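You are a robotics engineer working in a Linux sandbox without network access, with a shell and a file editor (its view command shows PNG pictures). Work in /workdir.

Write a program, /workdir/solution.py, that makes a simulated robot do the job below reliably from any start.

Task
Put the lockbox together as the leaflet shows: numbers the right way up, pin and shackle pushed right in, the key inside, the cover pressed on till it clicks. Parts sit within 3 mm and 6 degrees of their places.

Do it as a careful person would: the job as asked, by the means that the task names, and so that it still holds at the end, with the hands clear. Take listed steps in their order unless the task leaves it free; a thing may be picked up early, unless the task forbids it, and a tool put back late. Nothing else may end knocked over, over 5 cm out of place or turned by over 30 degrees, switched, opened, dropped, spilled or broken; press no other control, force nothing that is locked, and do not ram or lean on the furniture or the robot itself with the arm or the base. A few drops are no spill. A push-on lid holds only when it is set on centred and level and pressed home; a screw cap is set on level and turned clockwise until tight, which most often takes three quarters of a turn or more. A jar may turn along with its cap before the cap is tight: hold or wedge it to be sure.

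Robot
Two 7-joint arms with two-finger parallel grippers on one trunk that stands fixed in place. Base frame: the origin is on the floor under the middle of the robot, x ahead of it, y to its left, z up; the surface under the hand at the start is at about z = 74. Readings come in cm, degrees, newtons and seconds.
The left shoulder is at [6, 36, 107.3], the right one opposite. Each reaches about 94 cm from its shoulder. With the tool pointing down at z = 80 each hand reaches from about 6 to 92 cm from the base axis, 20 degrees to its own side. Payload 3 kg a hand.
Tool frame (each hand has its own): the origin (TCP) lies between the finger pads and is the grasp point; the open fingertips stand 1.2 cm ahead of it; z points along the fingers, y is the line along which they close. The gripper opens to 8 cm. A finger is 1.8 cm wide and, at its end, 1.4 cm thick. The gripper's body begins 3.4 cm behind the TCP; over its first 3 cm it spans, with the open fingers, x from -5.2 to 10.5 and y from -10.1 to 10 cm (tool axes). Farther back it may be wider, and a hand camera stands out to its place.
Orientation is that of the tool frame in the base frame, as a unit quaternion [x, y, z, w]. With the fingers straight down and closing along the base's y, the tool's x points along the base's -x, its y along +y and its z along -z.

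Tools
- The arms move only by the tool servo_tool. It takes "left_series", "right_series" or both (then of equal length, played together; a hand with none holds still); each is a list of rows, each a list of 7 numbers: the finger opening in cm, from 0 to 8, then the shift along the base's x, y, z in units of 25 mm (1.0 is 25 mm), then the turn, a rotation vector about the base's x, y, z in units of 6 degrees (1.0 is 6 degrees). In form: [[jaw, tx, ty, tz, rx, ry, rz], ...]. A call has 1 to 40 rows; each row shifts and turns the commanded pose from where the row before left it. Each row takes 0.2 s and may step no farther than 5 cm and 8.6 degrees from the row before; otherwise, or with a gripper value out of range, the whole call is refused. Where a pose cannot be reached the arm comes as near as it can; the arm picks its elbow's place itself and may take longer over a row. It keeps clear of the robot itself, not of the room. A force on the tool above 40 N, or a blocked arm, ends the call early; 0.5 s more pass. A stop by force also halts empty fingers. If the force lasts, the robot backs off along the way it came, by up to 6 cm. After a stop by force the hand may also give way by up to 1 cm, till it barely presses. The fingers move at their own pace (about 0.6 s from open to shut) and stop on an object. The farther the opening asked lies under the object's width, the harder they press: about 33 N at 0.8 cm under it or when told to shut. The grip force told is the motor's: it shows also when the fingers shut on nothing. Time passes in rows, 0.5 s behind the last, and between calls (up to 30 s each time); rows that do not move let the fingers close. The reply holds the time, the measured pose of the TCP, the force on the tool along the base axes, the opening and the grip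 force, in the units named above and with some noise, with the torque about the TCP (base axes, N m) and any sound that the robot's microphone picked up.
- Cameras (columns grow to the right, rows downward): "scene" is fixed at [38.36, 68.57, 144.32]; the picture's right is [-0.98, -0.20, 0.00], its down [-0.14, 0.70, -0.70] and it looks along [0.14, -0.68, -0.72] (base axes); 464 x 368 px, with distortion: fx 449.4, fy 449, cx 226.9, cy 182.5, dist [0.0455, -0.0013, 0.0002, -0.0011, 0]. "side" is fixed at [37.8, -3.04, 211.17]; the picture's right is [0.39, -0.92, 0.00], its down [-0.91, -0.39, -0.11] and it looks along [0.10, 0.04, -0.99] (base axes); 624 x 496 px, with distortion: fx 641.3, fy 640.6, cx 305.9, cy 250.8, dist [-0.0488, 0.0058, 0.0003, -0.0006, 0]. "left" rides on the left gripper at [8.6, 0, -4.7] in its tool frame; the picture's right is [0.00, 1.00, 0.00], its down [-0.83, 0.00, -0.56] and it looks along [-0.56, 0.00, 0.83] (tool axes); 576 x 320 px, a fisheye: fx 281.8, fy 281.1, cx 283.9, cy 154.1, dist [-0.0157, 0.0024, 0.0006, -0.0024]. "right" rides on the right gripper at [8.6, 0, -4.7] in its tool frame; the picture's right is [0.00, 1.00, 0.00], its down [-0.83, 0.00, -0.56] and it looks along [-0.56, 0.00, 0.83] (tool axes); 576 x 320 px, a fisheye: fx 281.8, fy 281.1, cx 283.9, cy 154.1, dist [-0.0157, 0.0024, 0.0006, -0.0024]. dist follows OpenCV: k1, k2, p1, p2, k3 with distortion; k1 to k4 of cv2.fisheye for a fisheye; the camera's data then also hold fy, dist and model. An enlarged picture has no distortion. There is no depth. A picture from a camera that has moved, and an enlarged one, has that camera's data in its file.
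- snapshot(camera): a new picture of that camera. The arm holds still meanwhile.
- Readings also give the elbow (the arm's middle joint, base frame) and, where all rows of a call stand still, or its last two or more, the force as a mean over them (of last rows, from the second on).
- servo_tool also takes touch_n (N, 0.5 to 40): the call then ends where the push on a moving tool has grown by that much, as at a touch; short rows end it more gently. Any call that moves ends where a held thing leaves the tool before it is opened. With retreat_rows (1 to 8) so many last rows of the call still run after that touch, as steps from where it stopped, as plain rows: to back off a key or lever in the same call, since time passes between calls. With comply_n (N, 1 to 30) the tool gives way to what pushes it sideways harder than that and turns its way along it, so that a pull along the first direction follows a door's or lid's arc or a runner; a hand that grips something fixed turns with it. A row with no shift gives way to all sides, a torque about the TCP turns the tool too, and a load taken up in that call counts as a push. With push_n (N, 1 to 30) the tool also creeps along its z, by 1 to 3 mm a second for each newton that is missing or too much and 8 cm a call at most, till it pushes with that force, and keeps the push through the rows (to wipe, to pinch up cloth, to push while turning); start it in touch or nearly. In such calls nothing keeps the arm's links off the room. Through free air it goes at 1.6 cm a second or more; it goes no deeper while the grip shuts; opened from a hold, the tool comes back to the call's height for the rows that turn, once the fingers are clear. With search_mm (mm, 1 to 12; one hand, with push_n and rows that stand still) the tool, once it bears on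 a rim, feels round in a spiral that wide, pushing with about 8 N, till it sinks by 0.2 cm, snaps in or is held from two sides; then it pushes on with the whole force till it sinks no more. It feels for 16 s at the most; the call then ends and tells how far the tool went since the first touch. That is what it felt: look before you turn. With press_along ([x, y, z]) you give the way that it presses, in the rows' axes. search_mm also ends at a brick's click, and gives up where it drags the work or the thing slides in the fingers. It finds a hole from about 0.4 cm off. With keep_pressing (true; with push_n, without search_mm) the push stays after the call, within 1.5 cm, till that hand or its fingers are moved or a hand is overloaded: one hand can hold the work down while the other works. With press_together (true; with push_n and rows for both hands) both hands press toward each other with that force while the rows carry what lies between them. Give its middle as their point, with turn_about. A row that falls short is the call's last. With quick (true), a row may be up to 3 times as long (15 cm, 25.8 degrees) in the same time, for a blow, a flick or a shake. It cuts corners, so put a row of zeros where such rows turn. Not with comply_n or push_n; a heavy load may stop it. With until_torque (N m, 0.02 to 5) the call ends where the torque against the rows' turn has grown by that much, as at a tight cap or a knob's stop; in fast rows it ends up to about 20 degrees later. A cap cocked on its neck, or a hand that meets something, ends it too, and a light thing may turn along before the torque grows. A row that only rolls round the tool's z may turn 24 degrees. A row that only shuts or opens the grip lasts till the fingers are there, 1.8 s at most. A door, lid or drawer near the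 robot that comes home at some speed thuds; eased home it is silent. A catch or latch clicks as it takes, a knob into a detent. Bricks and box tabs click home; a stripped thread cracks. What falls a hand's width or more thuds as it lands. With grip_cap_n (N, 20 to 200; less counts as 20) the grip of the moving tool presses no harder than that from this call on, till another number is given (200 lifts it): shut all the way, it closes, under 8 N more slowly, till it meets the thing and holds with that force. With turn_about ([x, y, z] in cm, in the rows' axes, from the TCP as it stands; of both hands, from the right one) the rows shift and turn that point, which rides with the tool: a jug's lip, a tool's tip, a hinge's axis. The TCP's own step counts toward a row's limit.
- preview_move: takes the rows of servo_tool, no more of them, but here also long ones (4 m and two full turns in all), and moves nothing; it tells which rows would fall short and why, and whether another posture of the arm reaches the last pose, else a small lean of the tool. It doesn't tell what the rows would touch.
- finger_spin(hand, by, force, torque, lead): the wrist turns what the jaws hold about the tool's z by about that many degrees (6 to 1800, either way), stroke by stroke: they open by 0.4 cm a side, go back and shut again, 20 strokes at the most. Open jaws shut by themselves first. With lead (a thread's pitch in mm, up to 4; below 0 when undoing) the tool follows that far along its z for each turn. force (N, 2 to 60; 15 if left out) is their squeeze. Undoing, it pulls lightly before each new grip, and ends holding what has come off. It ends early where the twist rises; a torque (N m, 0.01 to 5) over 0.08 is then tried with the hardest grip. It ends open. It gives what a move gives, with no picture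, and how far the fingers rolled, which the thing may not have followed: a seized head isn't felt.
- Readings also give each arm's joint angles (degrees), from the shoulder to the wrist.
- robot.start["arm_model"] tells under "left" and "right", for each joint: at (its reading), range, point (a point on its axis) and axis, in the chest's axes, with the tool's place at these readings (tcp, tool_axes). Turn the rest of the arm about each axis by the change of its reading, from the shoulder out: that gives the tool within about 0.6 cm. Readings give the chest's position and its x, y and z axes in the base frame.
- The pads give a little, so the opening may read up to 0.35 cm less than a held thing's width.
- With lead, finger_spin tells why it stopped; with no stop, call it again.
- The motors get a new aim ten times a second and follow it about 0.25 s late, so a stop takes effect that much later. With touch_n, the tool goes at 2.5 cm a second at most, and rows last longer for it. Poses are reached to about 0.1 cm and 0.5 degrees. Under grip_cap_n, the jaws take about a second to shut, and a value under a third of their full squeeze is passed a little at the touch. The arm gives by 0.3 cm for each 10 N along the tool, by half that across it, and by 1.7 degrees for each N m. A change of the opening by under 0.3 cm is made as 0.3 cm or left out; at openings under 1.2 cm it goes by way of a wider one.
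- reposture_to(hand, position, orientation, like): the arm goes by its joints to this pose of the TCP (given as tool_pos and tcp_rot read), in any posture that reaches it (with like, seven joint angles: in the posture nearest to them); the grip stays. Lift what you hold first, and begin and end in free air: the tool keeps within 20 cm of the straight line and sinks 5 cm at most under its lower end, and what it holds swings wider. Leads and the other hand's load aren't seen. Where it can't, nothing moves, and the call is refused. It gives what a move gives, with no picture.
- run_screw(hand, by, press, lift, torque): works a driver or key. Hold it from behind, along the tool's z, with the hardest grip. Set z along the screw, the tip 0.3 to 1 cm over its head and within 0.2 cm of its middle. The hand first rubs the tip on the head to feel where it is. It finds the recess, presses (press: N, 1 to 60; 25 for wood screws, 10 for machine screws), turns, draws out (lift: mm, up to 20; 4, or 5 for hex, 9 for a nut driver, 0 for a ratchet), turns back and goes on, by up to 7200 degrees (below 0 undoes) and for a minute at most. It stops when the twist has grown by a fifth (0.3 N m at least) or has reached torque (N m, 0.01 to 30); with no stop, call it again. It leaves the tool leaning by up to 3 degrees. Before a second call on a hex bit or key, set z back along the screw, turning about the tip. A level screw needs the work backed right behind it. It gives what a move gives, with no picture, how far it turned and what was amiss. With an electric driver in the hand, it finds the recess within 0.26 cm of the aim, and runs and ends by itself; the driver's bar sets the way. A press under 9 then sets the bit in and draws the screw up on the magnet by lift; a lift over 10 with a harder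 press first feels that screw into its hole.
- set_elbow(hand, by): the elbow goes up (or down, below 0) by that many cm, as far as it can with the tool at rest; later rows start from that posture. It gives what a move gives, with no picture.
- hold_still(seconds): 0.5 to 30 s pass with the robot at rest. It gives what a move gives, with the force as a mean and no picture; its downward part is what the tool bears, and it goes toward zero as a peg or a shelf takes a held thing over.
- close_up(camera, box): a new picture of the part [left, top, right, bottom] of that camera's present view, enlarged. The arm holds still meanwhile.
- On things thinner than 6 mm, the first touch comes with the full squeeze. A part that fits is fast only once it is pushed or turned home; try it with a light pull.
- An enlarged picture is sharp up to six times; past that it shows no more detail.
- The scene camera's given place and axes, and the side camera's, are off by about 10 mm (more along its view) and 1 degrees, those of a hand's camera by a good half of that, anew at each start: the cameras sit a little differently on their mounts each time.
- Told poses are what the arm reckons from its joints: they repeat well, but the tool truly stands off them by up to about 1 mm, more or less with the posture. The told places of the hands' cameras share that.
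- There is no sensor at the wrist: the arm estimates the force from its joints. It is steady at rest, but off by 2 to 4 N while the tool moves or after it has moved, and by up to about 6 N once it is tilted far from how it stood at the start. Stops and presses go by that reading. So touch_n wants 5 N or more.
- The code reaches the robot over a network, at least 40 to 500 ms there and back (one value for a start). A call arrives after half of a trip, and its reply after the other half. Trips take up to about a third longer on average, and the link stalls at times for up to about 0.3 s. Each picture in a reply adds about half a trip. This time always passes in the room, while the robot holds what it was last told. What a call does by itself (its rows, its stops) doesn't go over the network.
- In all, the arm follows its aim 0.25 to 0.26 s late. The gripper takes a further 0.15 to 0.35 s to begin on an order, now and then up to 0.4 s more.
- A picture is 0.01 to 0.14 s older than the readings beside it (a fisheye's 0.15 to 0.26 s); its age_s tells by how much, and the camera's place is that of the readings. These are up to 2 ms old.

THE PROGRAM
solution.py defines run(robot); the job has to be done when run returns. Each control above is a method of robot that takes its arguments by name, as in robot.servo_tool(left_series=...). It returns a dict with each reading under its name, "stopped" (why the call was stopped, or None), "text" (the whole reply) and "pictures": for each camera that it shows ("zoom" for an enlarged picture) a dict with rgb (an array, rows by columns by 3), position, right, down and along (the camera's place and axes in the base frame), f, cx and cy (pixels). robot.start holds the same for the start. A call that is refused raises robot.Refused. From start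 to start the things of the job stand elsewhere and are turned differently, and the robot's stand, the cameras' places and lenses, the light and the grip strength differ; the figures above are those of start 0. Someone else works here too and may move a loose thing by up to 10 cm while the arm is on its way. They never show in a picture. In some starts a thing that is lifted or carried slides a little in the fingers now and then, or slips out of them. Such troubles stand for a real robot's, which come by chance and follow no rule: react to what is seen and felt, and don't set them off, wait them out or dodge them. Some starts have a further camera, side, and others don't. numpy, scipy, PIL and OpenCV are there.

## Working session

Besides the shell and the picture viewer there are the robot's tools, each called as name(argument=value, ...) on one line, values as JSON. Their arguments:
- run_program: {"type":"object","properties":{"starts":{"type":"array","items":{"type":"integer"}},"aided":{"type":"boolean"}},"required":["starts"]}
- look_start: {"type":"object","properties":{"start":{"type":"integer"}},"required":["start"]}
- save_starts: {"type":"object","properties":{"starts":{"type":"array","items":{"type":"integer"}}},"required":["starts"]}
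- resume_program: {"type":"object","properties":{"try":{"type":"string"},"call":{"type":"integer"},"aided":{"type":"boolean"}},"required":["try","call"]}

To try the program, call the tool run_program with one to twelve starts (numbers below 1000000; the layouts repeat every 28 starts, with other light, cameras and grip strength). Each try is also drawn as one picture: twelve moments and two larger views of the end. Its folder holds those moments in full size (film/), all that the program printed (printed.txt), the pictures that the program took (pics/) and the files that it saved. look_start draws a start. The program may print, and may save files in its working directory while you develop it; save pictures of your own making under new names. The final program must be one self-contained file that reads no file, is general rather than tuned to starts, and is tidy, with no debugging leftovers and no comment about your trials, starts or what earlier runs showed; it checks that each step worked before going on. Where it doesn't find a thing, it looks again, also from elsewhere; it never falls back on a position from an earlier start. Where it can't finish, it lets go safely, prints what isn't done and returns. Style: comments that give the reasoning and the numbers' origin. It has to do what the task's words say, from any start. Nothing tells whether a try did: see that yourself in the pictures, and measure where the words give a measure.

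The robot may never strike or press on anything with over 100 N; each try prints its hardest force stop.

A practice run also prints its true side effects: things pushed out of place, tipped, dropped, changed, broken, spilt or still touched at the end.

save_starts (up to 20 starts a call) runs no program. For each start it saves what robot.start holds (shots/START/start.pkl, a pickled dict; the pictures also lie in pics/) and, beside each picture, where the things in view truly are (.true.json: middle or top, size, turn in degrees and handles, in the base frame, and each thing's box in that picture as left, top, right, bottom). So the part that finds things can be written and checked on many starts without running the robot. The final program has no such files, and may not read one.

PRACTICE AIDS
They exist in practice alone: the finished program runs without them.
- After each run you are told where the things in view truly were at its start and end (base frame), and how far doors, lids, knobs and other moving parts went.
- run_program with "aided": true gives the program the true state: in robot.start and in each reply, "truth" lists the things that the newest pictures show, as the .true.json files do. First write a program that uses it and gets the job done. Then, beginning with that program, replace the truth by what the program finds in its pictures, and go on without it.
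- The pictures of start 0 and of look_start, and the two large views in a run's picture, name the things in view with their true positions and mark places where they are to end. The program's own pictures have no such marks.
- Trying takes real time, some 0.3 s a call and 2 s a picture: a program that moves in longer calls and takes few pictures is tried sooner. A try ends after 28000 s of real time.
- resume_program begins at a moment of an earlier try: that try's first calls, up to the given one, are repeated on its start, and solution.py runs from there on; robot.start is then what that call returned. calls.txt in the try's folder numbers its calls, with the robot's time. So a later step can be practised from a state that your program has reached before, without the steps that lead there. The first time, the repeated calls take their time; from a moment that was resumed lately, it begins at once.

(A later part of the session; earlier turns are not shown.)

View /workdir/v/a.png

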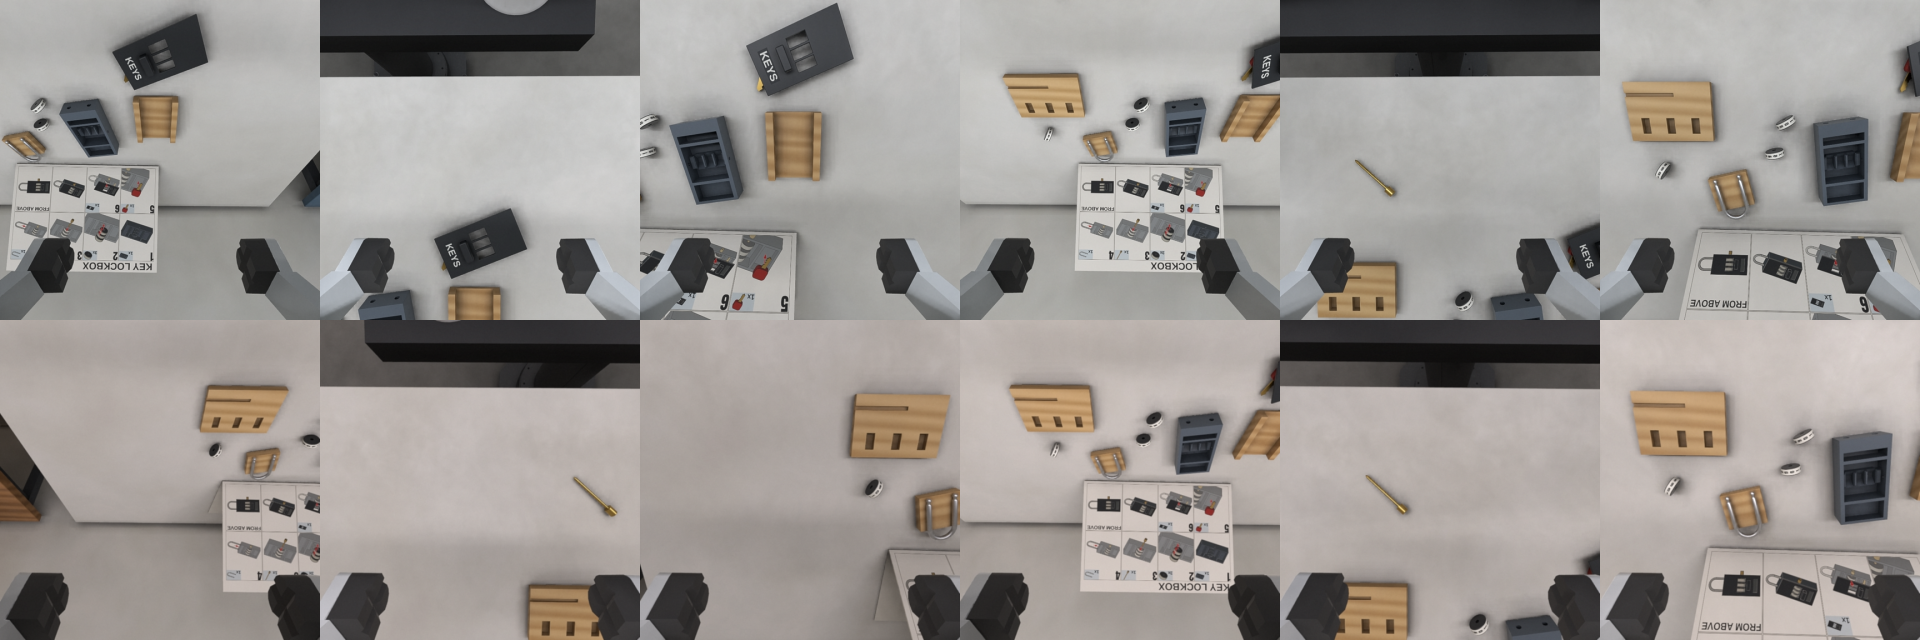

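run_program(starts=[2,3,4,5,6,7,8,9,10,11,12,13], aided=true)

```text
start 2: the program ran to its end; ended at 147 s after 108 calls; force stops 0; side effects: none; picture: runs/010_start2/film.png
truly, at the start (base frame, cm): lockbox case middle [64.4, 7.2, 75.9], turned -59.0 degrees; number wheel middle [37.1, 3.4, 75.5], turned -150.0 degrees; number wheel middle [50.9, 9.8, 75.5], turned -157.0 degrees; number wheel middle [41.7, -15.0, 75.5], turned 178.0 degrees; axle pin middle [54.8, -28.9, 74.5], turned 93.0 degrees; steel shackle middle [70.5, -12.2, 76.2], turned -99.0 degrees; door key middle [50.3, 16.5, 74.5], turned 67.0 degrees; lockbox cover middle [63.4, 20.9, 75.2], turned 79.0 degrees; cover rest block middle [62.0, 34.0, 75.2], turned -90.0 degrees; wheel holder middle [56.0, -10.0, 74.8], turned -90.0 degrees; shackle block middle [69.2, -12.0, 74.9], turned -99.0 degrees; leaflet middle [88.7, 14.2, 87.3], turned -93.0 degrees
truly, at the end (base frame, cm): lockbox case middle [64.4, 7.2, 75.9], turned -59.0 degrees; number wheel middle [37.1, 3.4, 75.5], turned -150.0 degrees; number wheel middle [50.9, 9.8, 75.5], turned -157.0 degrees; number wheel middle [41.7, -15.0, 75.5], turned 178.0 degrees; axle pin middle [54.8, -28.9, 74.5], turned 93.0 degrees; steel shackle middle [70.5, -12.2, 76.2], turned -99.0 degrees; door key middle [50.3, 16.5, 74.5], turned 67.0 degrees; lockbox cover middle [63.4, 20.9, 75.2], turned 79.0 degrees; wheel holder middle [56.0, -10.0, 74.8], turned -90.0 degrees; shackle block middle [69.2, -12.0, 74.9], turned -99.0 degrees; cover rest block middle [62.0, 34.0, 75.2], turned -90.0 degrees
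[([88.7, 14.2, 87.3], -93.0)]

start 3: the program ran to its end; ended at 146 s after 106 calls; force stops 0; side effects: none; picture: runs/010_start3/film.png
truly, at the start (base frame, cm): lockbox case middle [78.0, 6.8, 75.9], turned -64.0 degrees; number wheel middle [72.5, 17.1, 75.5], turned 87.0 degrees; number wheel middle [70.8, -25.5, 75.5], turned 99.0 degrees; number wheel middle [53.8, -7.1, 75.5], turned -175.0 degrees; axle pin middle [47.1, -20.7, 74.5], turned 31.0 degrees; steel shackle middle [82.3, -12.4, 76.2], turned -117.0 degrees; door key middle [53.6, 1.4, 74.5], turned -147.0 degrees; lockbox cover middle [69.7, 28.2, 76.4], turned -1.0 degrees; wheel holder middle [66.0, -15.0, 74.8], turned -90.0 degrees; cover rest block middle [74.7, 32.7, 75.2], turned -67.0 degrees; shackle block middle [81.1, -11.8, 74.9], turned -117.0 degrees
truly, at the end (base frame, cm): lockbox case middle [78.0, 6.8, 75.9], turned -64.0 degrees; number wheel middle [72.5, 17.1, 75.5], turned 87.0 degrees; number wheel middle [70.8, -25.5, 75.5], turned 99.0 degrees; number wheel middle [53.8, -7.1, 75.5], turned -175.0 degrees; axle pin middle [47.1, -20.7, 74.5], turned 31.0 degrees; steel shackle middle [82.3, -12.4, 76.2], turned -117.0 degrees; door key middle [53.6, 1.4, 74.5], turned -147.0 degrees; lockbox cover middle [69.7, 28.2, 76.4], turned -1.0 degrees; wheel holder middle [66.0, -15.0, 74.8], turned -90.0 degrees; shackle block middle [81.1, -11.8, 74.9], turned -117.0 degrees; leaflet middle [103.8, -1.9, 87.3], turned -87.0 degrees
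[([103.8, -1.9, 87.3], -87.0)]

start 4: the program ran to its end; ended at 133 s after 108 calls; force stops 0; side effects: none; picture: runs/010_start4/film.png
truly, at the start (base frame, cm): lockbox case middle [40.5, -6.0, 75.9], turned 37.0 degrees; number wheel middle [64.5, 6.1, 75.5], turned -132.0 degrees; number wheel middle [43.6, -21.0, 75.5], turned -7.0 degrees; number wheel middle [53.6, -27.7, 75.5], turned 116.0 degrees; axle pin middle [52.9, -16.3, 75.5], turned -82.0 degrees; steel shackle middle [70.7, -8.3, 76.2], turned -91.0 degrees; door key middle [45.3, 14.4, 74.5], turned -152.0 degrees; lockbox cover middle [63.2, 24.6, 76.5], turned 8.0 degrees; leaflet middle [89.1, 2.1, 87.3], turned -87.0 degrees; cover rest block middle [67.7, 26.8, 75.2], turned -96.0 degrees; wheel holder middle [55.2, -11.8, 74.8], turned -82.0 degrees; shackle block middle [69.3, -8.3, 74.9], turned -91.0 degrees
truly, at the end (base frame, cm): lockbox case middle [40.5, -6.0, 75.9], turned 37.0 degrees; number wheel middle [64.5, 6.1, 75.5], turned -132.0 degrees; number wheel middle [43.6, -21.0, 75.5], turned -7.0 degrees; number wheel middle [53.6, -27.7, 75.5], turned 116.0 degrees; axle pin middle [52.9, -16.3, 75.5], turned -82.0 degrees; steel shackle middle [70.7, -8.3, 76.2], turned -91.0 degrees; door key middle [45.3, 14.4, 74.5], turned -152.0 degrees; lockbox cover middle [63.2, 24.6, 76.5], turned 8.0 degrees; wheel holder middle [55.2, -11.8, 74.8], turned -82.0 degrees; shackle block middle [69.3, -8.3, 74.9], turned -91.0 degrees
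[([89.1, 2.1, 87.3], -87.0)]

start 5: the program ran to its end; ended at 125 s after 102 calls; force stops 0; side effects: none; picture: runs/010_start5/film.png
truly, at the start (base frame, cm): lockbox case middle [63.2, 16.8, 75.9], turned 180.0 degrees; number wheel middle [61.5, -28.3, 75.5], turned -144.0 degrees; number wheel middle [78.0, -9.3, 75.5], turned 82.0 degrees; number wheel middle [62.1, 5.2, 75.5], turned 179.0 degrees; axle pin middle [52.2, -30.5, 74.5], turned -78.0 degrees; steel shackle middle [88.1, -23.4, 76.2], turned -75.0 degrees; door key middle [76.3, 11.7, 74.5], turned 48.0 degrees; lockbox cover middle [76.6, 26.3, 76.5], turned -86.0 degrees; wheel holder middle [71.0, -20.0, 74.8], turned -90.0 degrees; cover rest block middle [76.6, 26.3, 75.2], turned -86.0 degrees; shackle block middle [86.8, -23.8, 74.9], turned -75.0 degrees
truly, at the end (base frame, cm): lockbox case middle [63.2, 16.8, 75.9], turned 180.0 degrees; number wheel middle [61.5, -28.3, 75.5], turned -144.0 degrees; number wheel middle [78.0, -9.3, 75.5], turned 82.0 degrees; number wheel middle [62.1, 5.2, 75.5], turned 179.0 degrees; axle pin middle [52.2, -30.5, 74.5], turned -78.0 degrees; steel shackle middle [88.1, -23.4, 76.2], turned -75.0 degrees; door key middle [76.3, 11.7, 74.5], turned 48.0 degrees; lockbox cover middle [76.6, 26.3, 76.5], turned -86.0 degrees; wheel holder middle [71.0, -20.0, 74.8], turned -90.0 degrees; shackle block middle [86.8, -23.8, 74.9], turned -75.0 degrees
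[([99.5, 10.5, 87.3], -79.0)]

start 6: the program ran to its end; ended at 126 s after 106 calls; force stops 0; side effects: none; picture: runs/010_start6/film.png
truly, at the start (base frame, cm): lockbox case middle [75.2, 12.6, 75.9], turned 67.0 degrees; number wheel middle [46.0, -13.4, 75.5], turned 0.0 degrees; number wheel middle [59.9, 21.6, 75.5], turned -146.0 degrees; number wheel middle [76.2, -19.2, 75.5], turned -80.0 degrees; axle pin middle [64.5, -23.9, 74.5], turned 126.0 degrees; steel shackle middle [77.1, -7.7, 76.2], turned -98.0 degrees; door key middle [54.7, 27.9, 74.5], turned -12.0 degrees; lockbox cover middle [66.8, 37.2, 76.3], turned 157.0 degrees; cover rest block middle [64.7, 43.7, 75.2], turned -100.0 degrees; wheel holder middle [61.0, -5.0, 74.8], turned -90.0 degrees; leaflet middle [98.3, 20.9, 87.3], turned -96.0 degrees
truly, at the end (base frame, cm): lockbox case middle [75.2, 12.6, 75.9], turned 67.0 degrees; number wheel middle [46.0, -13.4, 75.5], turned 0.0 degrees; number wheel middle [59.9, 21.6, 75.5], turned -146.0 degrees; number wheel middle [76.2, -19.2, 75.5], turned -80.0 degrees; axle pin middle [64.5, -23.9, 74.5], turned 126.0 degrees; steel shackle middle [77.1, -7.7, 76.2], turned -98.0 degrees; door key middle [54.7, 27.9, 74.5], turned -12.0 degrees; lockbox cover middle [66.8, 37.2, 76.3], turned 157.0 degrees; wheel holder middle [61.0, -5.0, 74.8], turned -90.0 degrees; shackle block middle [75.8, -7.5, 74.9], turned -98.0 degrees; cover rest block middle [64.7, 43.7, 75.2], turned -100.0 degrees
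[([98.3, 20.9, 87.3], -96.0)]

start 7: the program ran to its end; ended at 178 s after 108 calls; force stops 0; side effects: none; picture: runs/010_start7/film.png
truly, at the start (base frame, cm): lockbox case middle [42.6, -1.7, 75.9], turned 163.0 degrees; number wheel middle [42.0, -13.6, 75.5], turned 43.0 degrees; number wheel middle [72.0, 3.2, 75.5], turned 101.0 degrees; number wheel middle [72.2, 6.6, 75.5], turned 86.0 degrees; axle pin middle [60.9, -26.7, 74.5], turned -128.0 degrees; steel shackle middle [75.6, -7.8, 76.2], turned -71.0 degrees; door key middle [58.8, 14.7, 74.5], turned -86.0 degrees; lockbox cover middle [71.0, 29.1, 76.5], turned 78.0 degrees; cover rest block middle [65.6, 30.6, 75.2], turned -82.0 degrees; wheel holder middle [61.0, -10.0, 74.8], turned -90.0 degrees; shackle block middle [74.4, -8.2, 74.9], turned -71.0 degrees
truly, at the end (base frame, cm): lockbox case middle [42.6, -1.7, 75.9], turned 163.0 degrees; number wheel middle [42.0, -13.6, 75.5], turned 43.0 degrees; number wheel middle [72.0, 3.2, 75.5], turned 101.0 degrees; number wheel middle [72.2, 6.6, 75.5], turned 86.0 degrees; axle pin middle [60.9, -26.7, 74.5], turned -128.0 degrees; steel shackle middle [75.6, -7.8, 76.2], turned -71.0 degrees; door key middle [58.8, 14.7, 74.5], turned -86.0 degrees; lockbox cover middle [71.0, 29.1, 76.5], turned 78.0 degrees; wheel holder middle [61.0, -10.0, 74.8], turned -90.0 degrees; shackle block middle [74.4, -8.2, 74.9], turned -71.0 degrees
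[([98.9, 8.0, 87.3], -89.0)]

start 8: the program ran to its end; ended at 123 s after 100 calls; force stops 0; side effects: none; picture: runs/010_start8/film.png
truly, at the start (base frame, cm): lockbox case middle [75.0, -3.7, 75.9], turned 161.0 degrees; number wheel middle [65.0, 7.7, 75.5], turned 150.0 degrees; number wheel middle [82.3, -31.7, 75.5], turned -41.0 degrees; number wheel middle [62.8, -9.9, 75.5], turned -122.0 degrees; axle pin middle [68.0, -37.6, 74.5], turned 156.0 degrees; steel shackle middle [87.4, -21.3, 76.2], turned -86.0 degrees; door key middle [72.6, 9.4, 74.5], turned -21.0 degrees; lockbox cover middle [69.4, 26.1, 76.5], turned 123.0 degrees; cover rest block middle [66.6, 22.6, 75.2], turned -97.0 degrees; wheel holder middle [66.0, -25.0, 74.8], turned -90.0 degrees
truly, at the end (base frame, cm): lockbox case middle [75.0, -3.7, 75.9], turned 161.0 degrees; number wheel middle [65.0, 7.7, 75.5], turned 150.0 degrees; number wheel middle [82.3, -31.7, 75.5], turned -41.0 degrees; number wheel middle [62.8, -9.9, 75.5], turned -122.0 degrees; axle pin middle [68.0, -37.6, 74.5], turned 156.0 degrees; steel shackle middle [87.4, -21.3, 76.2], turned -86.0 degrees; door key middle [72.6, 9.4, 74.5], turned -21.0 degrees; lockbox cover middle [69.4, 26.1, 76.5], turned 123.0 degrees; wheel holder middle [66.0, -25.0, 74.8], turned -90.0 degrees; shackle block middle [86.1, -21.4, 74.9], turned -86.0 degrees
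[([95.6, 6.4, 87.3], -84.0)]

start 9: the program ran to its end; ended at 131 s after 108 calls; force stops 0; side effects: none; picture: runs/010_start9/film.png
truly, at the start (base frame, cm): lockbox case middle [49.8, 3.1, 75.9], turned -104.0 degrees; number wheel middle [65.1, 9.8, 75.5], turned -151.0 degrees; number wheel middle [68.9, 4.3, 75.5], turned 138.0 degrees; number wheel middle [67.7, -0.5, 75.5], turned 130.0 degrees; axle pin middle [56.4, -29.6, 74.5], turned -13.0 degrees; steel shackle middle [74.2, -13.0, 76.2], turned -87.0 degrees; door key middle [54.7, 17.2, 74.5], turned -65.0 degrees; lockbox cover middle [54.6, 23.6, 76.3], turned -34.0 degrees; cover rest block middle [56.1, 29.8, 75.2], turned -101.0 degrees; wheel holder middle [61.0, -15.0, 74.8], turned -90.0 degrees; shackle block middle [72.9, -13.0, 74.9], turned -87.0 degrees
truly, at the end (base frame, cm): lockbox case middle [49.8, 3.1, 75.9], turned -104.0 degrees; number wheel middle [65.1, 9.8, 75.5], turned -151.0 degrees; number wheel middle [68.9, 4.3, 75.5], turned 138.0 degrees; number wheel middle [67.7, -0.5, 75.5], turned 130.0 degrees; axle pin middle [56.4, -29.6, 74.5], turned -13.0 degrees; steel shackle middle [74.2, -13.0, 76.2], turned -87.0 degrees; door key middle [54.7, 17.2, 74.5], turned -65.0 degrees; lockbox cover middle [54.6, 23.6, 76.3], turned -34.0 degrees; wheel holder middle [61.0, -15.0, 74.8], turned -90.0 degrees; shackle block middle [72.9, -13.0, 74.9], turned -87.0 degrees; cover rest block middle [56.1, 29.8, 75.2], turned -101.0 degrees
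[([96.7, 2.7, 87.3], -80.0)]

start 10: the program ran to its end; ended at 122 s after 102 calls; force stops 0; side effects: none; picture: runs/010_start10/film.png
truly, at the start (base frame, cm): lockbox case middle [42.7, -19.1, 75.9], turned 169.0 degrees; number wheel middle [57.5, -5.9, 75.5], turned -169.0 degrees; number wheel middle [49.9, -5.9, 75.5], turned -13.0 degrees; number wheel middle [50.9, -11.3, 75.5], turned -133.0 degrees; axle pin middle [32.3, -28.4, 74.5], turned 95.0 degrees; steel shackle middle [73.5, -14.8, 76.2], turned -92.0 degrees; door key middle [63.7, 10.0, 74.5], turned -35.0 degrees; lockbox cover middle [52.1, 20.9, 76.5], turned -100.0 degrees; wheel holder middle [56.0, -25.0, 74.8], turned -90.0 degrees; cover rest block middle [52.1, 20.9, 75.2], turned -100.0 degrees; shackle block middle [72.1, -14.7, 74.9], turned -92.0 degrees; leaflet middle [93.1, -5.6, 87.3], turned -84.0 degrees
truly, at the end (base frame, cm): lockbox case middle [42.7, -19.1, 75.9], turned 169.0 degrees; number wheel middle [57.5, -5.9, 75.5], turned -169.0 degrees; number wheel middle [49.9, -5.9, 75.5], turned -13.0 degrees; number wheel middle [50.9, -11.3, 75.5], turned -133.0 degrees; axle pin middle [32.3, -28.4, 74.5], turned 95.0 degrees; steel shackle middle [73.5, -14.8, 76.2], turned -92.0 degrees; door key middle [63.7, 10.0, 74.5], turned -35.0 degrees; lockbox cover middle [52.1, 20.9, 76.5], turned -100.0 degrees; wheel holder middle [56.0, -25.0, 74.8], turned -90.0 degrees; shackle block middle [72.1, -14.7, 74.9], turned -92.0 degrees; cover rest block middle [52.1, 20.9, 75.2], turned -100.0 degrees
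[([93.1, -5.6, 87.3], -84.0)]

start 11: the program ran to its end; ended at 162 s after 108 calls; force stops 0; side effects: none; picture: runs/010_start11/film.png
truly, at the start (base frame, cm): lockbox case middle [58.7, 9.5, 75.9], turned -26.0 degrees; number wheel middle [68.9, 3.6, 75.5], turned 136.0 degrees; number wheel middle [73.8, 5.8, 75.5], turned 117.0 degrees; number wheel middle [78.7, -22.6, 75.5], turned 48.0 degrees; axle pin middle [46.8, -5.2, 74.5], turned -74.0 degrees; steel shackle middle [75.6, -11.3, 76.2], turned -96.0 degrees; door key middle [60.4, 24.2, 74.5], turned 171.0 degrees; lockbox cover middle [78.3, 31.1, 76.2], turned -45.0 degrees; shackle block middle [74.2, -11.2, 74.9], turned -96.0 degrees; wheel holder middle [61.0, -10.0, 74.8], turned -90.0 degrees; leaflet middle [98.8, 2.6, 87.3], turned -90.0 degrees
truly, at the end (base frame, cm): lockbox case middle [58.7, 9.5, 75.9], turned -26.0 degrees; number wheel middle [68.9, 3.6, 75.5], turned 136.0 degrees; number wheel middle [73.8, 5.8, 75.5], turned 117.0 degrees; number wheel middle [78.7, -22.6, 75.5], turned 48.0 degrees; axle pin middle [46.8, -5.2, 74.5], turned -74.0 degrees; steel shackle middle [75.6, -11.3, 76.2], turned -96.0 degrees; door key middle [60.4, 24.2, 74.5], turned 171.0 degrees; lockbox cover middle [78.3, 31.1, 76.2], turned -45.0 degrees; shackle block middle [74.2, -11.2, 74.9], turned -96.0 degrees; wheel holder middle [61.0, -10.0, 74.8], turned -90.0 degrees; leaflet middle [98.8, 2.6, 87.3], turned -90.0 degrees
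[([98.8, 2.6, 87.3], -90.0)]

start 12: the program ran to its end; ended at 131 s after 108 calls; force stops 0; side effects: none; picture: runs/010_start12/film.png
truly, at the start (base frame, cm): lockbox case middle [69.7, 14.8, 75.9], turned -4.0 degrees; number wheel middle [82.4, 25.5, 75.5], turned 152.0 degrees; number wheel middle [83.3, 17.7, 75.5], turned 180.0 degrees; number wheel middle [52.3, 13.9, 75.5], turned -4.0 degrees; axle pin middle [56.6, -15.1, 74.5], turned -112.0 degrees; steel shackle middle [79.2, -7.9, 76.2], turned -61.0 degrees; door key middle [50.8, 32.9, 74.5], turned 176.0 degrees; lockbox cover middle [64.1, 33.3, 75.9], turned 50.0 degrees; cover rest block middle [72.0, 39.0, 75.2], turned -90.0 degrees; wheel holder middle [66.0, -5.0, 74.8], turned -90.0 degrees
truly, at the end (base frame, cm): lockbox case middle [69.7, 14.8, 75.9], turned -4.0 degrees; number wheel middle [82.4, 25.5, 75.5], turned 152.0 degrees; number wheel middle [83.3, 17.7, 75.5], turned 180.0 degrees; number wheel middle [52.3, 13.9, 75.5], turned -4.0 degrees; axle pin middle [56.6, -15.1, 74.5], turned -112.0 degrees; steel shackle middle [79.2, -7.9, 76.2], turned -61.0 degrees; door key middle [50.8, 32.9, 74.5], turned 176.0 degrees; lockbox cover middle [64.1, 33.3, 75.9], turned 50.0 degrees; wheel holder middle [66.0, -5.0, 74.8], turned -90.0 degrees; shackle block middle [78.1, -8.6, 74.9], turned -61.0 degrees
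[([100.1, 7.9, 87.3], -102.0)]

start 13: the program ran to its end; ended at 147 s after 108 calls; force stops 0; side effects: none; picture: runs/010_start13/film.png
truly, at the start (base frame, cm): lockbox case middle [68.3, -3.0, 75.9], turned -90.0 degrees; number wheel middle [58.7, -12.7, 75.5], turned 133.0 degrees; number wheel middle [57.0, -2.3, 75.5], turned 152.0 degrees; number wheel middle [56.2, -7.4, 75.5], turned 60.0 degrees; axle pin middle [53.6, -36.8, 74.5], turned -8.0 degrees; steel shackle middle [77.2, -21.5, 76.2], turned -75.0 degrees; door key middle [49.9, 0.3, 74.5], turned -60.0 degrees; lockbox cover middle [53.0, 20.0, 76.5], turned -108.0 degrees; cover rest block middle [53.0, 20.0, 75.2], turned -108.0 degrees; wheel holder middle [56.0, -25.0, 74.8], turned -90.0 degrees; shackle block middle [76.0, -21.8, 74.9], turned -75.0 degrees; leaflet middle [94.2, 0.5, 87.3], turned -92.0 degrees
truly, at the end (base frame, cm): lockbox case middle [68.3, -3.0, 75.9], turned -90.0 degrees; number wheel middle [58.7, -12.7, 75.5], turned 133.0 degrees; number wheel middle [57.0, -2.3, 75.5], turned 152.0 degrees; number wheel middle [56.2, -7.4, 75.5], turned 60.0 degrees; axle pin middle [53.6, -36.8, 74.5], turned -8.0 degrees; steel shackle middle [77.2, -21.5, 76.2], turned -75.0 degrees; door key middle [49.9, 0.3, 74.5], turned -60.0 degrees; lockbox cover middle [53.0, 20.0, 76.5], turned -108.0 degrees; wheel holder middle [56.0, -25.0, 74.8], turned -90.0 degrees; shackle block middle [76.0, -21.8, 74.9], turned -75.0 degrees; cover rest block middle [53.0, 20.0, 75.2], turned -108.0 degrees
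[([94.2, 0.5, 87.3], -92.0)]
number wheel None (np.float64(0.30466948616076595), np.float64(0.2755920806155799)) idth: 7.99
right_finger_force: 0.0
right_joint angles: [32.2, 24.1, 3.6, 116.9, -2.7, 39.1, 59.2]
right_elbow: [23.01, -24.69, 132.79]
right joints allow a turn about the tool's z of: [100.0, -300.0]
chest position: [0.01, 0.01, 107.29]
chest axes: [[1.0, 0.0, 0.0], [0.0, 1.0, 0.0], [0.0, 0.0, 1.0]]
number wheel None (np.float64(0.4278770353885018), np.float64(0.21027640402339512)) 7.99
right_finger_force: 0.0
right_joint angles: [17.0, 18.3, 12.6, 127.4, -6.7, 34.6, 4.8]
right_elbow: [22.29, -29.09, 134.8]
right joints allow a turn about the tool's z of: [120.0, -250.0]
chest position: [0.02, 0.01, 107.29]
chest axes: [[1.0, 0.0, -0.0001], [0.0, 1.0, 0.0], [0.0001, 0.0, 1.0]]
```

```bash
cd /workdir && ls && cat build.sh && cat src/10_geom.py && cat src/20_view.py
```

```text
__pycache__
base.py
build.sh
dev.py
exp.py
geo0.py
lay.py
m0.py
m1.py
m2.py
m3.py
m4.py
m5.py
m6.py
mont.py
pics
runs
shots
solution.py
src
start0
v
#!/bin/bash
# usage: build.sh [extra files appended]
cd /workdir; cat src/[0-8]*.py "$@" > solution.py; python3 -m py_compile solution.py && wc -l solution.py
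import math
from collections import namedtuple

import cv2
import numpy as np
from scipy import ndimage
from scipy.spatial.transform import Rotation

# ---------------------------------------------------------------------------
# Poses: 4 x 4 matrices, cm and degrees
# ---------------------------------------------------------------------------

X, Y, Z = np.eye(3)


def unit(v):
    v = np.asarray(v, float)
    return v / np.maximum(np.linalg.norm(v, axis=-1, keepdims=True), 1e-12)


def pose(place=(0, 0, 0), axes=np.eye(3)):
    T = np.eye(4)
    T[:3, :3], T[:3, 3] = axes, place
    return T


def shift(x, y, z):
    return pose((x, y, z))


def turn(axis, degrees=1.0):
    return pose(axes=Rotation.from_rotvec(np.asarray(axis, float) * degrees, degrees=True).as_matrix())


def inverse(T):
    return pose(-T[:3, :3].T @ T[:3, 3], T[:3, :3].T)


def carry(T, points):
    return np.asarray(points, float) @ T[:3, :3].T + T[:3, 3]


def rotation_vector(T):
    return Rotation.from_matrix(T[:3, :3]).as_rotvec(degrees=True)


def as_pose(six):
    """Pose from a shift (cm) and a rotation vector (degrees)."""
    return pose(six[:3]) @ turn(six[3:])


def as_six(T):
    return np.r_[T[:3, 3], rotation_vector(T)]


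def yaw_of(T):
    return math.degrees(math.atan2(T[1, 0], T[0, 0]))


def gap(A, B):
    """Distance and angle between two poses."""
    return np.linalg.norm(A[:3, 3] - B[:3, 3]), np.linalg.norm(rotation_vector(inverse(A) @ B))


def between(A, B, share):
    """The pose that lies this share of the straight way from A to B."""
    return pose(A[:3, 3] + share * (B[:3, 3] - A[:3, 3]),
                (turn(rotation_vector(B @ inverse(A)), share) @ A)[:3, :3])


def raised(T, by):
    return shift(0, 0, by) @ T


# ---------------------------------------------------------------------------
# Pictures, and fitting a part's edges to them
# ---------------------------------------------------------------------------

class View:
    """An enlarged (hence undistorted) picture and the pose of its camera."""

    def __init__(self, picture, correction=np.eye(4)):
        self.rgb = picture["rgb"]
        self.f, self.centre = picture["f"], np.array([picture["cx"], picture["cy"]])
        u, _, vt = np.linalg.svd(np.array([picture["right"], picture["down"], picture["along"]]).T)
        self.camera = pose(picture["position"], u @ vt) @ correction
        self.channels = {}

    @property
    def eye(self):
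        return self.camera[:3, 3]

    def project(self, points):
        seen = carry(inverse(self.camera), points)
        return seen[..., :2] / np.maximum(seen[..., 2:], 1e-3) * self.f + self.centre

    def rays(self, pixels):
        flat = (np.asarray(pixels, float) - self.centre) / self.f
        return unit(np.concatenate([flat, np.ones_like(flat[..., :1])], -1) @ self.camera[:3, :3].T)

    def on_level(self, pixels, z):
        rays = self.rays(pixels)
        return self.eye + rays * ((z - self.eye[2]) / rays[..., 2:])

    def channel(self, name):
        """A picture in which the part is dark. Logarithms make a step independent of the light."""
        if name not in self.channels:
            logs = np.log(cv2.GaussianBlur(self.rgb.astype(np.float32), (0, 0), 0.9) + 20)
            self.channels[name] = logs @ np.float32(CHANNELS[name])
        return self.channels[name]

    def sample(self, image, pixels):
        return ndimage.map_coordinates(image, [pixels[..., 1], pixels[..., 0]], order=1, cval=np.nan)


# Weights of log red, green and blue.
CHANNELS = {"grey": (1 / 3, 1 / 3, 1 / 3), "brass": (-0.4, -0.6, 1.0), "red": (-1.0, 1.0, 0.0)}

# Samples of a part's edges: points, their tangents, and vectors toward the darker side
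# (zero where either side may be the darker one).
Edges = namedtuple("Edges", "points along inward")


def join(*edges):
    return Edges(*(np.concatenate(column) for column in zip(*edges)))


def select(edges, keep):
    return Edges(*(column[keep] for column in edges))


def line(a, b, inward, spacing=0.25):
    a, b = np.array(a, float), np.array(b, float)
    length = np.linalg.norm(b - a)
    # The ends are left out: the picture is blurred round a corner.
    margin = min(0.12 / length, 0.2)
    shares = np.linspace(margin, 1 - margin, max(3, int(length / spacing)))[:, None]
    ones = np.ones_like(shares)
    return Edges(a + shares * (b - a), ones * (b - a) / length, ones * np.asarray(inward, float))


def opening(x0, x1, y0, y1, z, dark=1.0):
    """The rim of a rectangular opening in a level face."""
    return join(line((x0, y0, z), (x1, y0, z), Y * dark), line((x0, y1, z), (x1, y1, z), -Y * dark),
                line((x0, y0, z), (x0, y1, z), X * dark), line((x1, y0, z), (x1, y1, z), -X * dark))


def box_outline(low, high, eye):
    """The edges of a dark box at which a face that the eye sees meets one that it doesn't."""
    corners = np.array([low, high], float)
    seen = np.array([eye < corners[0], eye > corners[1]])
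    found = []
    for k in range(3):
        i, j = (k + 1) % 3, (k + 2) % 3
        for side_i, side_j in np.ndindex(2, 2):
            if seen[side_i, i] != seen[side_j, j]:
                ends = corners.copy()
                ends[:, i], ends[:, j] = corners[side_i, i], corners[side_j, j]
                found.append(line(*ends, corners.mean(0) - ends.mean(0)))
    return join(*found)


def rod_outline(axis, along, radius, eye, dark=1.0):
    """Both outlines of a round rod, given points on its axis and its direction there."""
    along = np.broadcast_to(along, axis.shape)
    sight = eye - axis
    sight -= along * (sight * along).sum(1, keepdims=True)
    lean = radius / np.linalg.norm(sight, axis=1, keepdims=True)
    sides = [unit(sight) * lean + sign * np.cross(along, unit(sight)) * np.sqrt(1 - lean ** 2)
             for sign in (1, -1)]
    return join(*(Edges(axis + radius * side, along, -side * dark) for side in sides))


def ring(x, radius, count=48):
    """A circle round the x axis; inward points to its middle."""
    angle = np.linspace(0, 2 * np.pi, count, endpoint=False)[:, None]
    out = np.cos(angle) * Y + np.sin(angle) * Z
    return Edges(x * X + radius * out, np.cross(X, out), -out)


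def behind_box(points, eye, low, high):
    """Which points a box hides from the eye."""
    way = eye - points
    way = np.where(abs(way) < 1e-9, 1e-9, way)
    a, b = (np.asarray(low) - points) / way, (np.asarray(high) - points) / way
    enter, leave = np.minimum(a, b).max(-1), np.maximum(a, b).min(-1)
    return (enter < leave) & (leave > 0) & (enter < 1)


Trace = namedtuple("Trace", "points pixels normals signed")


def trace(model, T, view, screens):
    """Where a model's visible edges lie in a view; screens are posed boxes that hide things."""
    edges = model(carry(inverse(T), view.eye))
    points = carry(T, edges.points)
    shown = np.ones(len(points), bool)
    for S, low, high in screens:
        shown &= ~behind_box(carry(inverse(S), points), carry(inverse(S), view.eye), low, high)
    edges, points = select(edges, shown), points[shown]
    pixels = view.project(points)
    normals = unit(view.project(carry(T, edges.points + 0.01 * edges.along)) - pixels)[:, ::-1] * (1, -1)
    darker = (normals * (view.project(carry(T, edges.points + 0.01 * edges.inward)) - pixels)).sum(1)
    return Trace(points, pixels, normals * np.where(darker > 0, -1, 1)[:, None], edges.inward.any(1))


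def find_edges(view, channel, traced, reach):
    """For each traced point: how many pixels along its normal the best edge lies, and its slope."""
    steps = np.arange(-reach - 2, reach + 3)
    tangents = traced.normals[:, ::-1] * (1, -1)
    grid = (traced.pixels[:, None, None] + traced.normals[:, None, None] * steps[:, None, None]
            + tangents[:, None, None] * np.array([-3, -1.5, 0, 1.5, 3])[:, None])
    profile = view.sample(view.channel(channel), grid).mean(2)
    slope = (profile[:, 2:] - profile[:, :-2]) / 2
    inside = np.isfinite(slope).all(1)
    slope = np.nan_to_num(np.where(traced.signed[:, None], slope, abs(slope)))
    a, b, c = slope[:, :-2], slope[:, 1:-1], slope[:, 2:]
    # The root keeps a strong edge farther off from outbidding a clear one close by.
    merit = np.sqrt(np.maximum(b, 0)) * ((b >= a) & (b >= c)) * (1 - 0.6 * (steps[2:-2] / reach) ** 2)
    rows, best = np.arange(len(merit)), merit.argmax(1)
    a, b, c = a[rows, best], b[rows, best], c[rows, best]
    offset = steps[2:-2][best] + np.clip(0.5 * (a - c) / np.minimum(a - 2 * b + c, -1e-9), -0.5, 0.5)
    return offset, np.where(merit[rows, best] > 0, b, 0), inside


FAINTEST_EDGE = 0.012  # slope of the log picture per pixel; the grain stays under half of this

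Fit = namedtuple("Fit", "T score")


def fit(models, T, views, spread, channel="grey", reach=0.3, screens=(), prior=None):
    """Moves a part's pose T till its edges lie on those of the views.

    models gives the part's edges for an eye (one for all views, or one each). spread tells how far
    the part may be from the prior, along and about its own axes. reach (cm) is how far off an edge
    is looked for at first. The score is the share of the edges in view that were found in place.
    """
    models = models if isinstance(models, list) else [models] * len(views)
    prior = T if prior is None else prior
    stiffness = np.diag(1 / np.asarray(spread, float) ** 2)
    score = 0.0
    for share in (1, 1, 0.7, 0.5, 0.3, 0.15, 0, 0):
        rows, misses, trusts, widths, count = [], [], [], [], 0
        for model, view in zip(models, views):
            traced = trace(model, T, view, screens)
            seen = carry(inverse(view.camera), traced.points)
            if not len(seen):
                continue
            pixels = int(np.clip(share * reach * view.f / max(np.median(seen[:, 2]), 1), 3, 60))
            offset, slope, inside = find_edges(view, channel, traced, pixels)
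            # How an edge's pixel moves along its normal when its point moves, in the part's axes.
            pull = np.c_[traced.normals, -(traced.normals * seen[:, :2]).sum(1) / seen[:, 2]]
            pull = (pull * view.f / seen[:, 2:]) @ (inverse(T) @ view.camera)[:3, :3].T
            lever = np.cross(carry(inverse(T), traced.points), pull) * math.radians(1)
            good = inside & (slope > FAINTEST_EDGE)
            count += inside.sum()
            rows.append(np.c_[pull, lever][good])
            misses.append(offset[good])
            trusts.append(np.minimum(slope[good] / (3 * FAINTEST_EDGE), 1))
            widths.append(np.full(good.sum(), pixels / 3))
        if count < 12:
            return Fit(T, 0.0)
        rows, misses, trusts, widths = (np.concatenate(v) for v in (rows, misses, trusts, widths))
        step, away = np.zeros(6), as_six(inverse(prior) @ T)
        for _ in range(6):
            weights = trusts / (1 + ((misses - rows @ step) / widths) ** 2) ** 2 / (2 * widths) ** 2
            step = np.linalg.solve(rows.T @ (rows * weights[:, None]) + stiffness,
                                   rows.T @ (misses * weights) - stiffness @ away)
        T = T @ as_pose(step)
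        score = (abs(misses - rows @ step) < 1.5).sum() / count
    return Fit(T, score)


def search(model, T, view, moves, channel="grey", blur=0.15, screens=()):
    """The pose, among T @ move, at which the model's edges meet the most blurred edges of a view."""
    traced = trace(model, T, view, screens)
    keep = slice(None, None, max(1, len(traced.points) // 150))
    own = carry(inverse(T), traced.points[keep])
    sigma = max(blur * view.f / np.linalg.norm(view.eye - T[:3, 3]), 1.0)
    down, across = np.gradient(cv2.GaussianBlur(view.channel(channel), (0, 0), sigma) * sigma)
    poses = T @ moves
    pixels = np.rint(view.project(np.einsum("mij,nj->mni", poses[:, :3, :3], own) + poses[:, None, :3, 3]))
    inside = ((pixels >= 0) & (pixels < down.shape[::-1])).all(-1)
    u, v = np.where(inside[..., None], pixels, 0).astype(int).transpose(2, 0, 1)
    slope = across[v, u] * traced.normals[keep, 0] + down[v, u] * traced.normals[keep, 1]
    slope = np.where(traced.signed[keep], slope, abs(slope))
    # Saturating the slope counts edges rather than their contrast.
    merit = (np.tanh(slope / 0.12) * inside).mean(1)
    return Fit(poses[merit.argmax()], merit.max())


def grid(*ranges):
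    """All poses with each of the six numbers taken from its range, given as (half width, step)."""
    axes = [np.arange(-round(r[0] / r[1]), round(r[0] / r[1]) + 1) * r[1] if r else [0] for r in ranges]
    six = np.stack(np.meshgrid(*axes, indexing="ij"), -1).reshape(-1, 6).astype(float)
    moves = np.tile(np.eye(4), (len(six), 1, 1))
    moves[:, :3, :3] = Rotation.from_rotvec(six[:, 3:], degrees=True).as_matrix()
    moves[:, :3, 3] = six[:, :3]
    return moves
```

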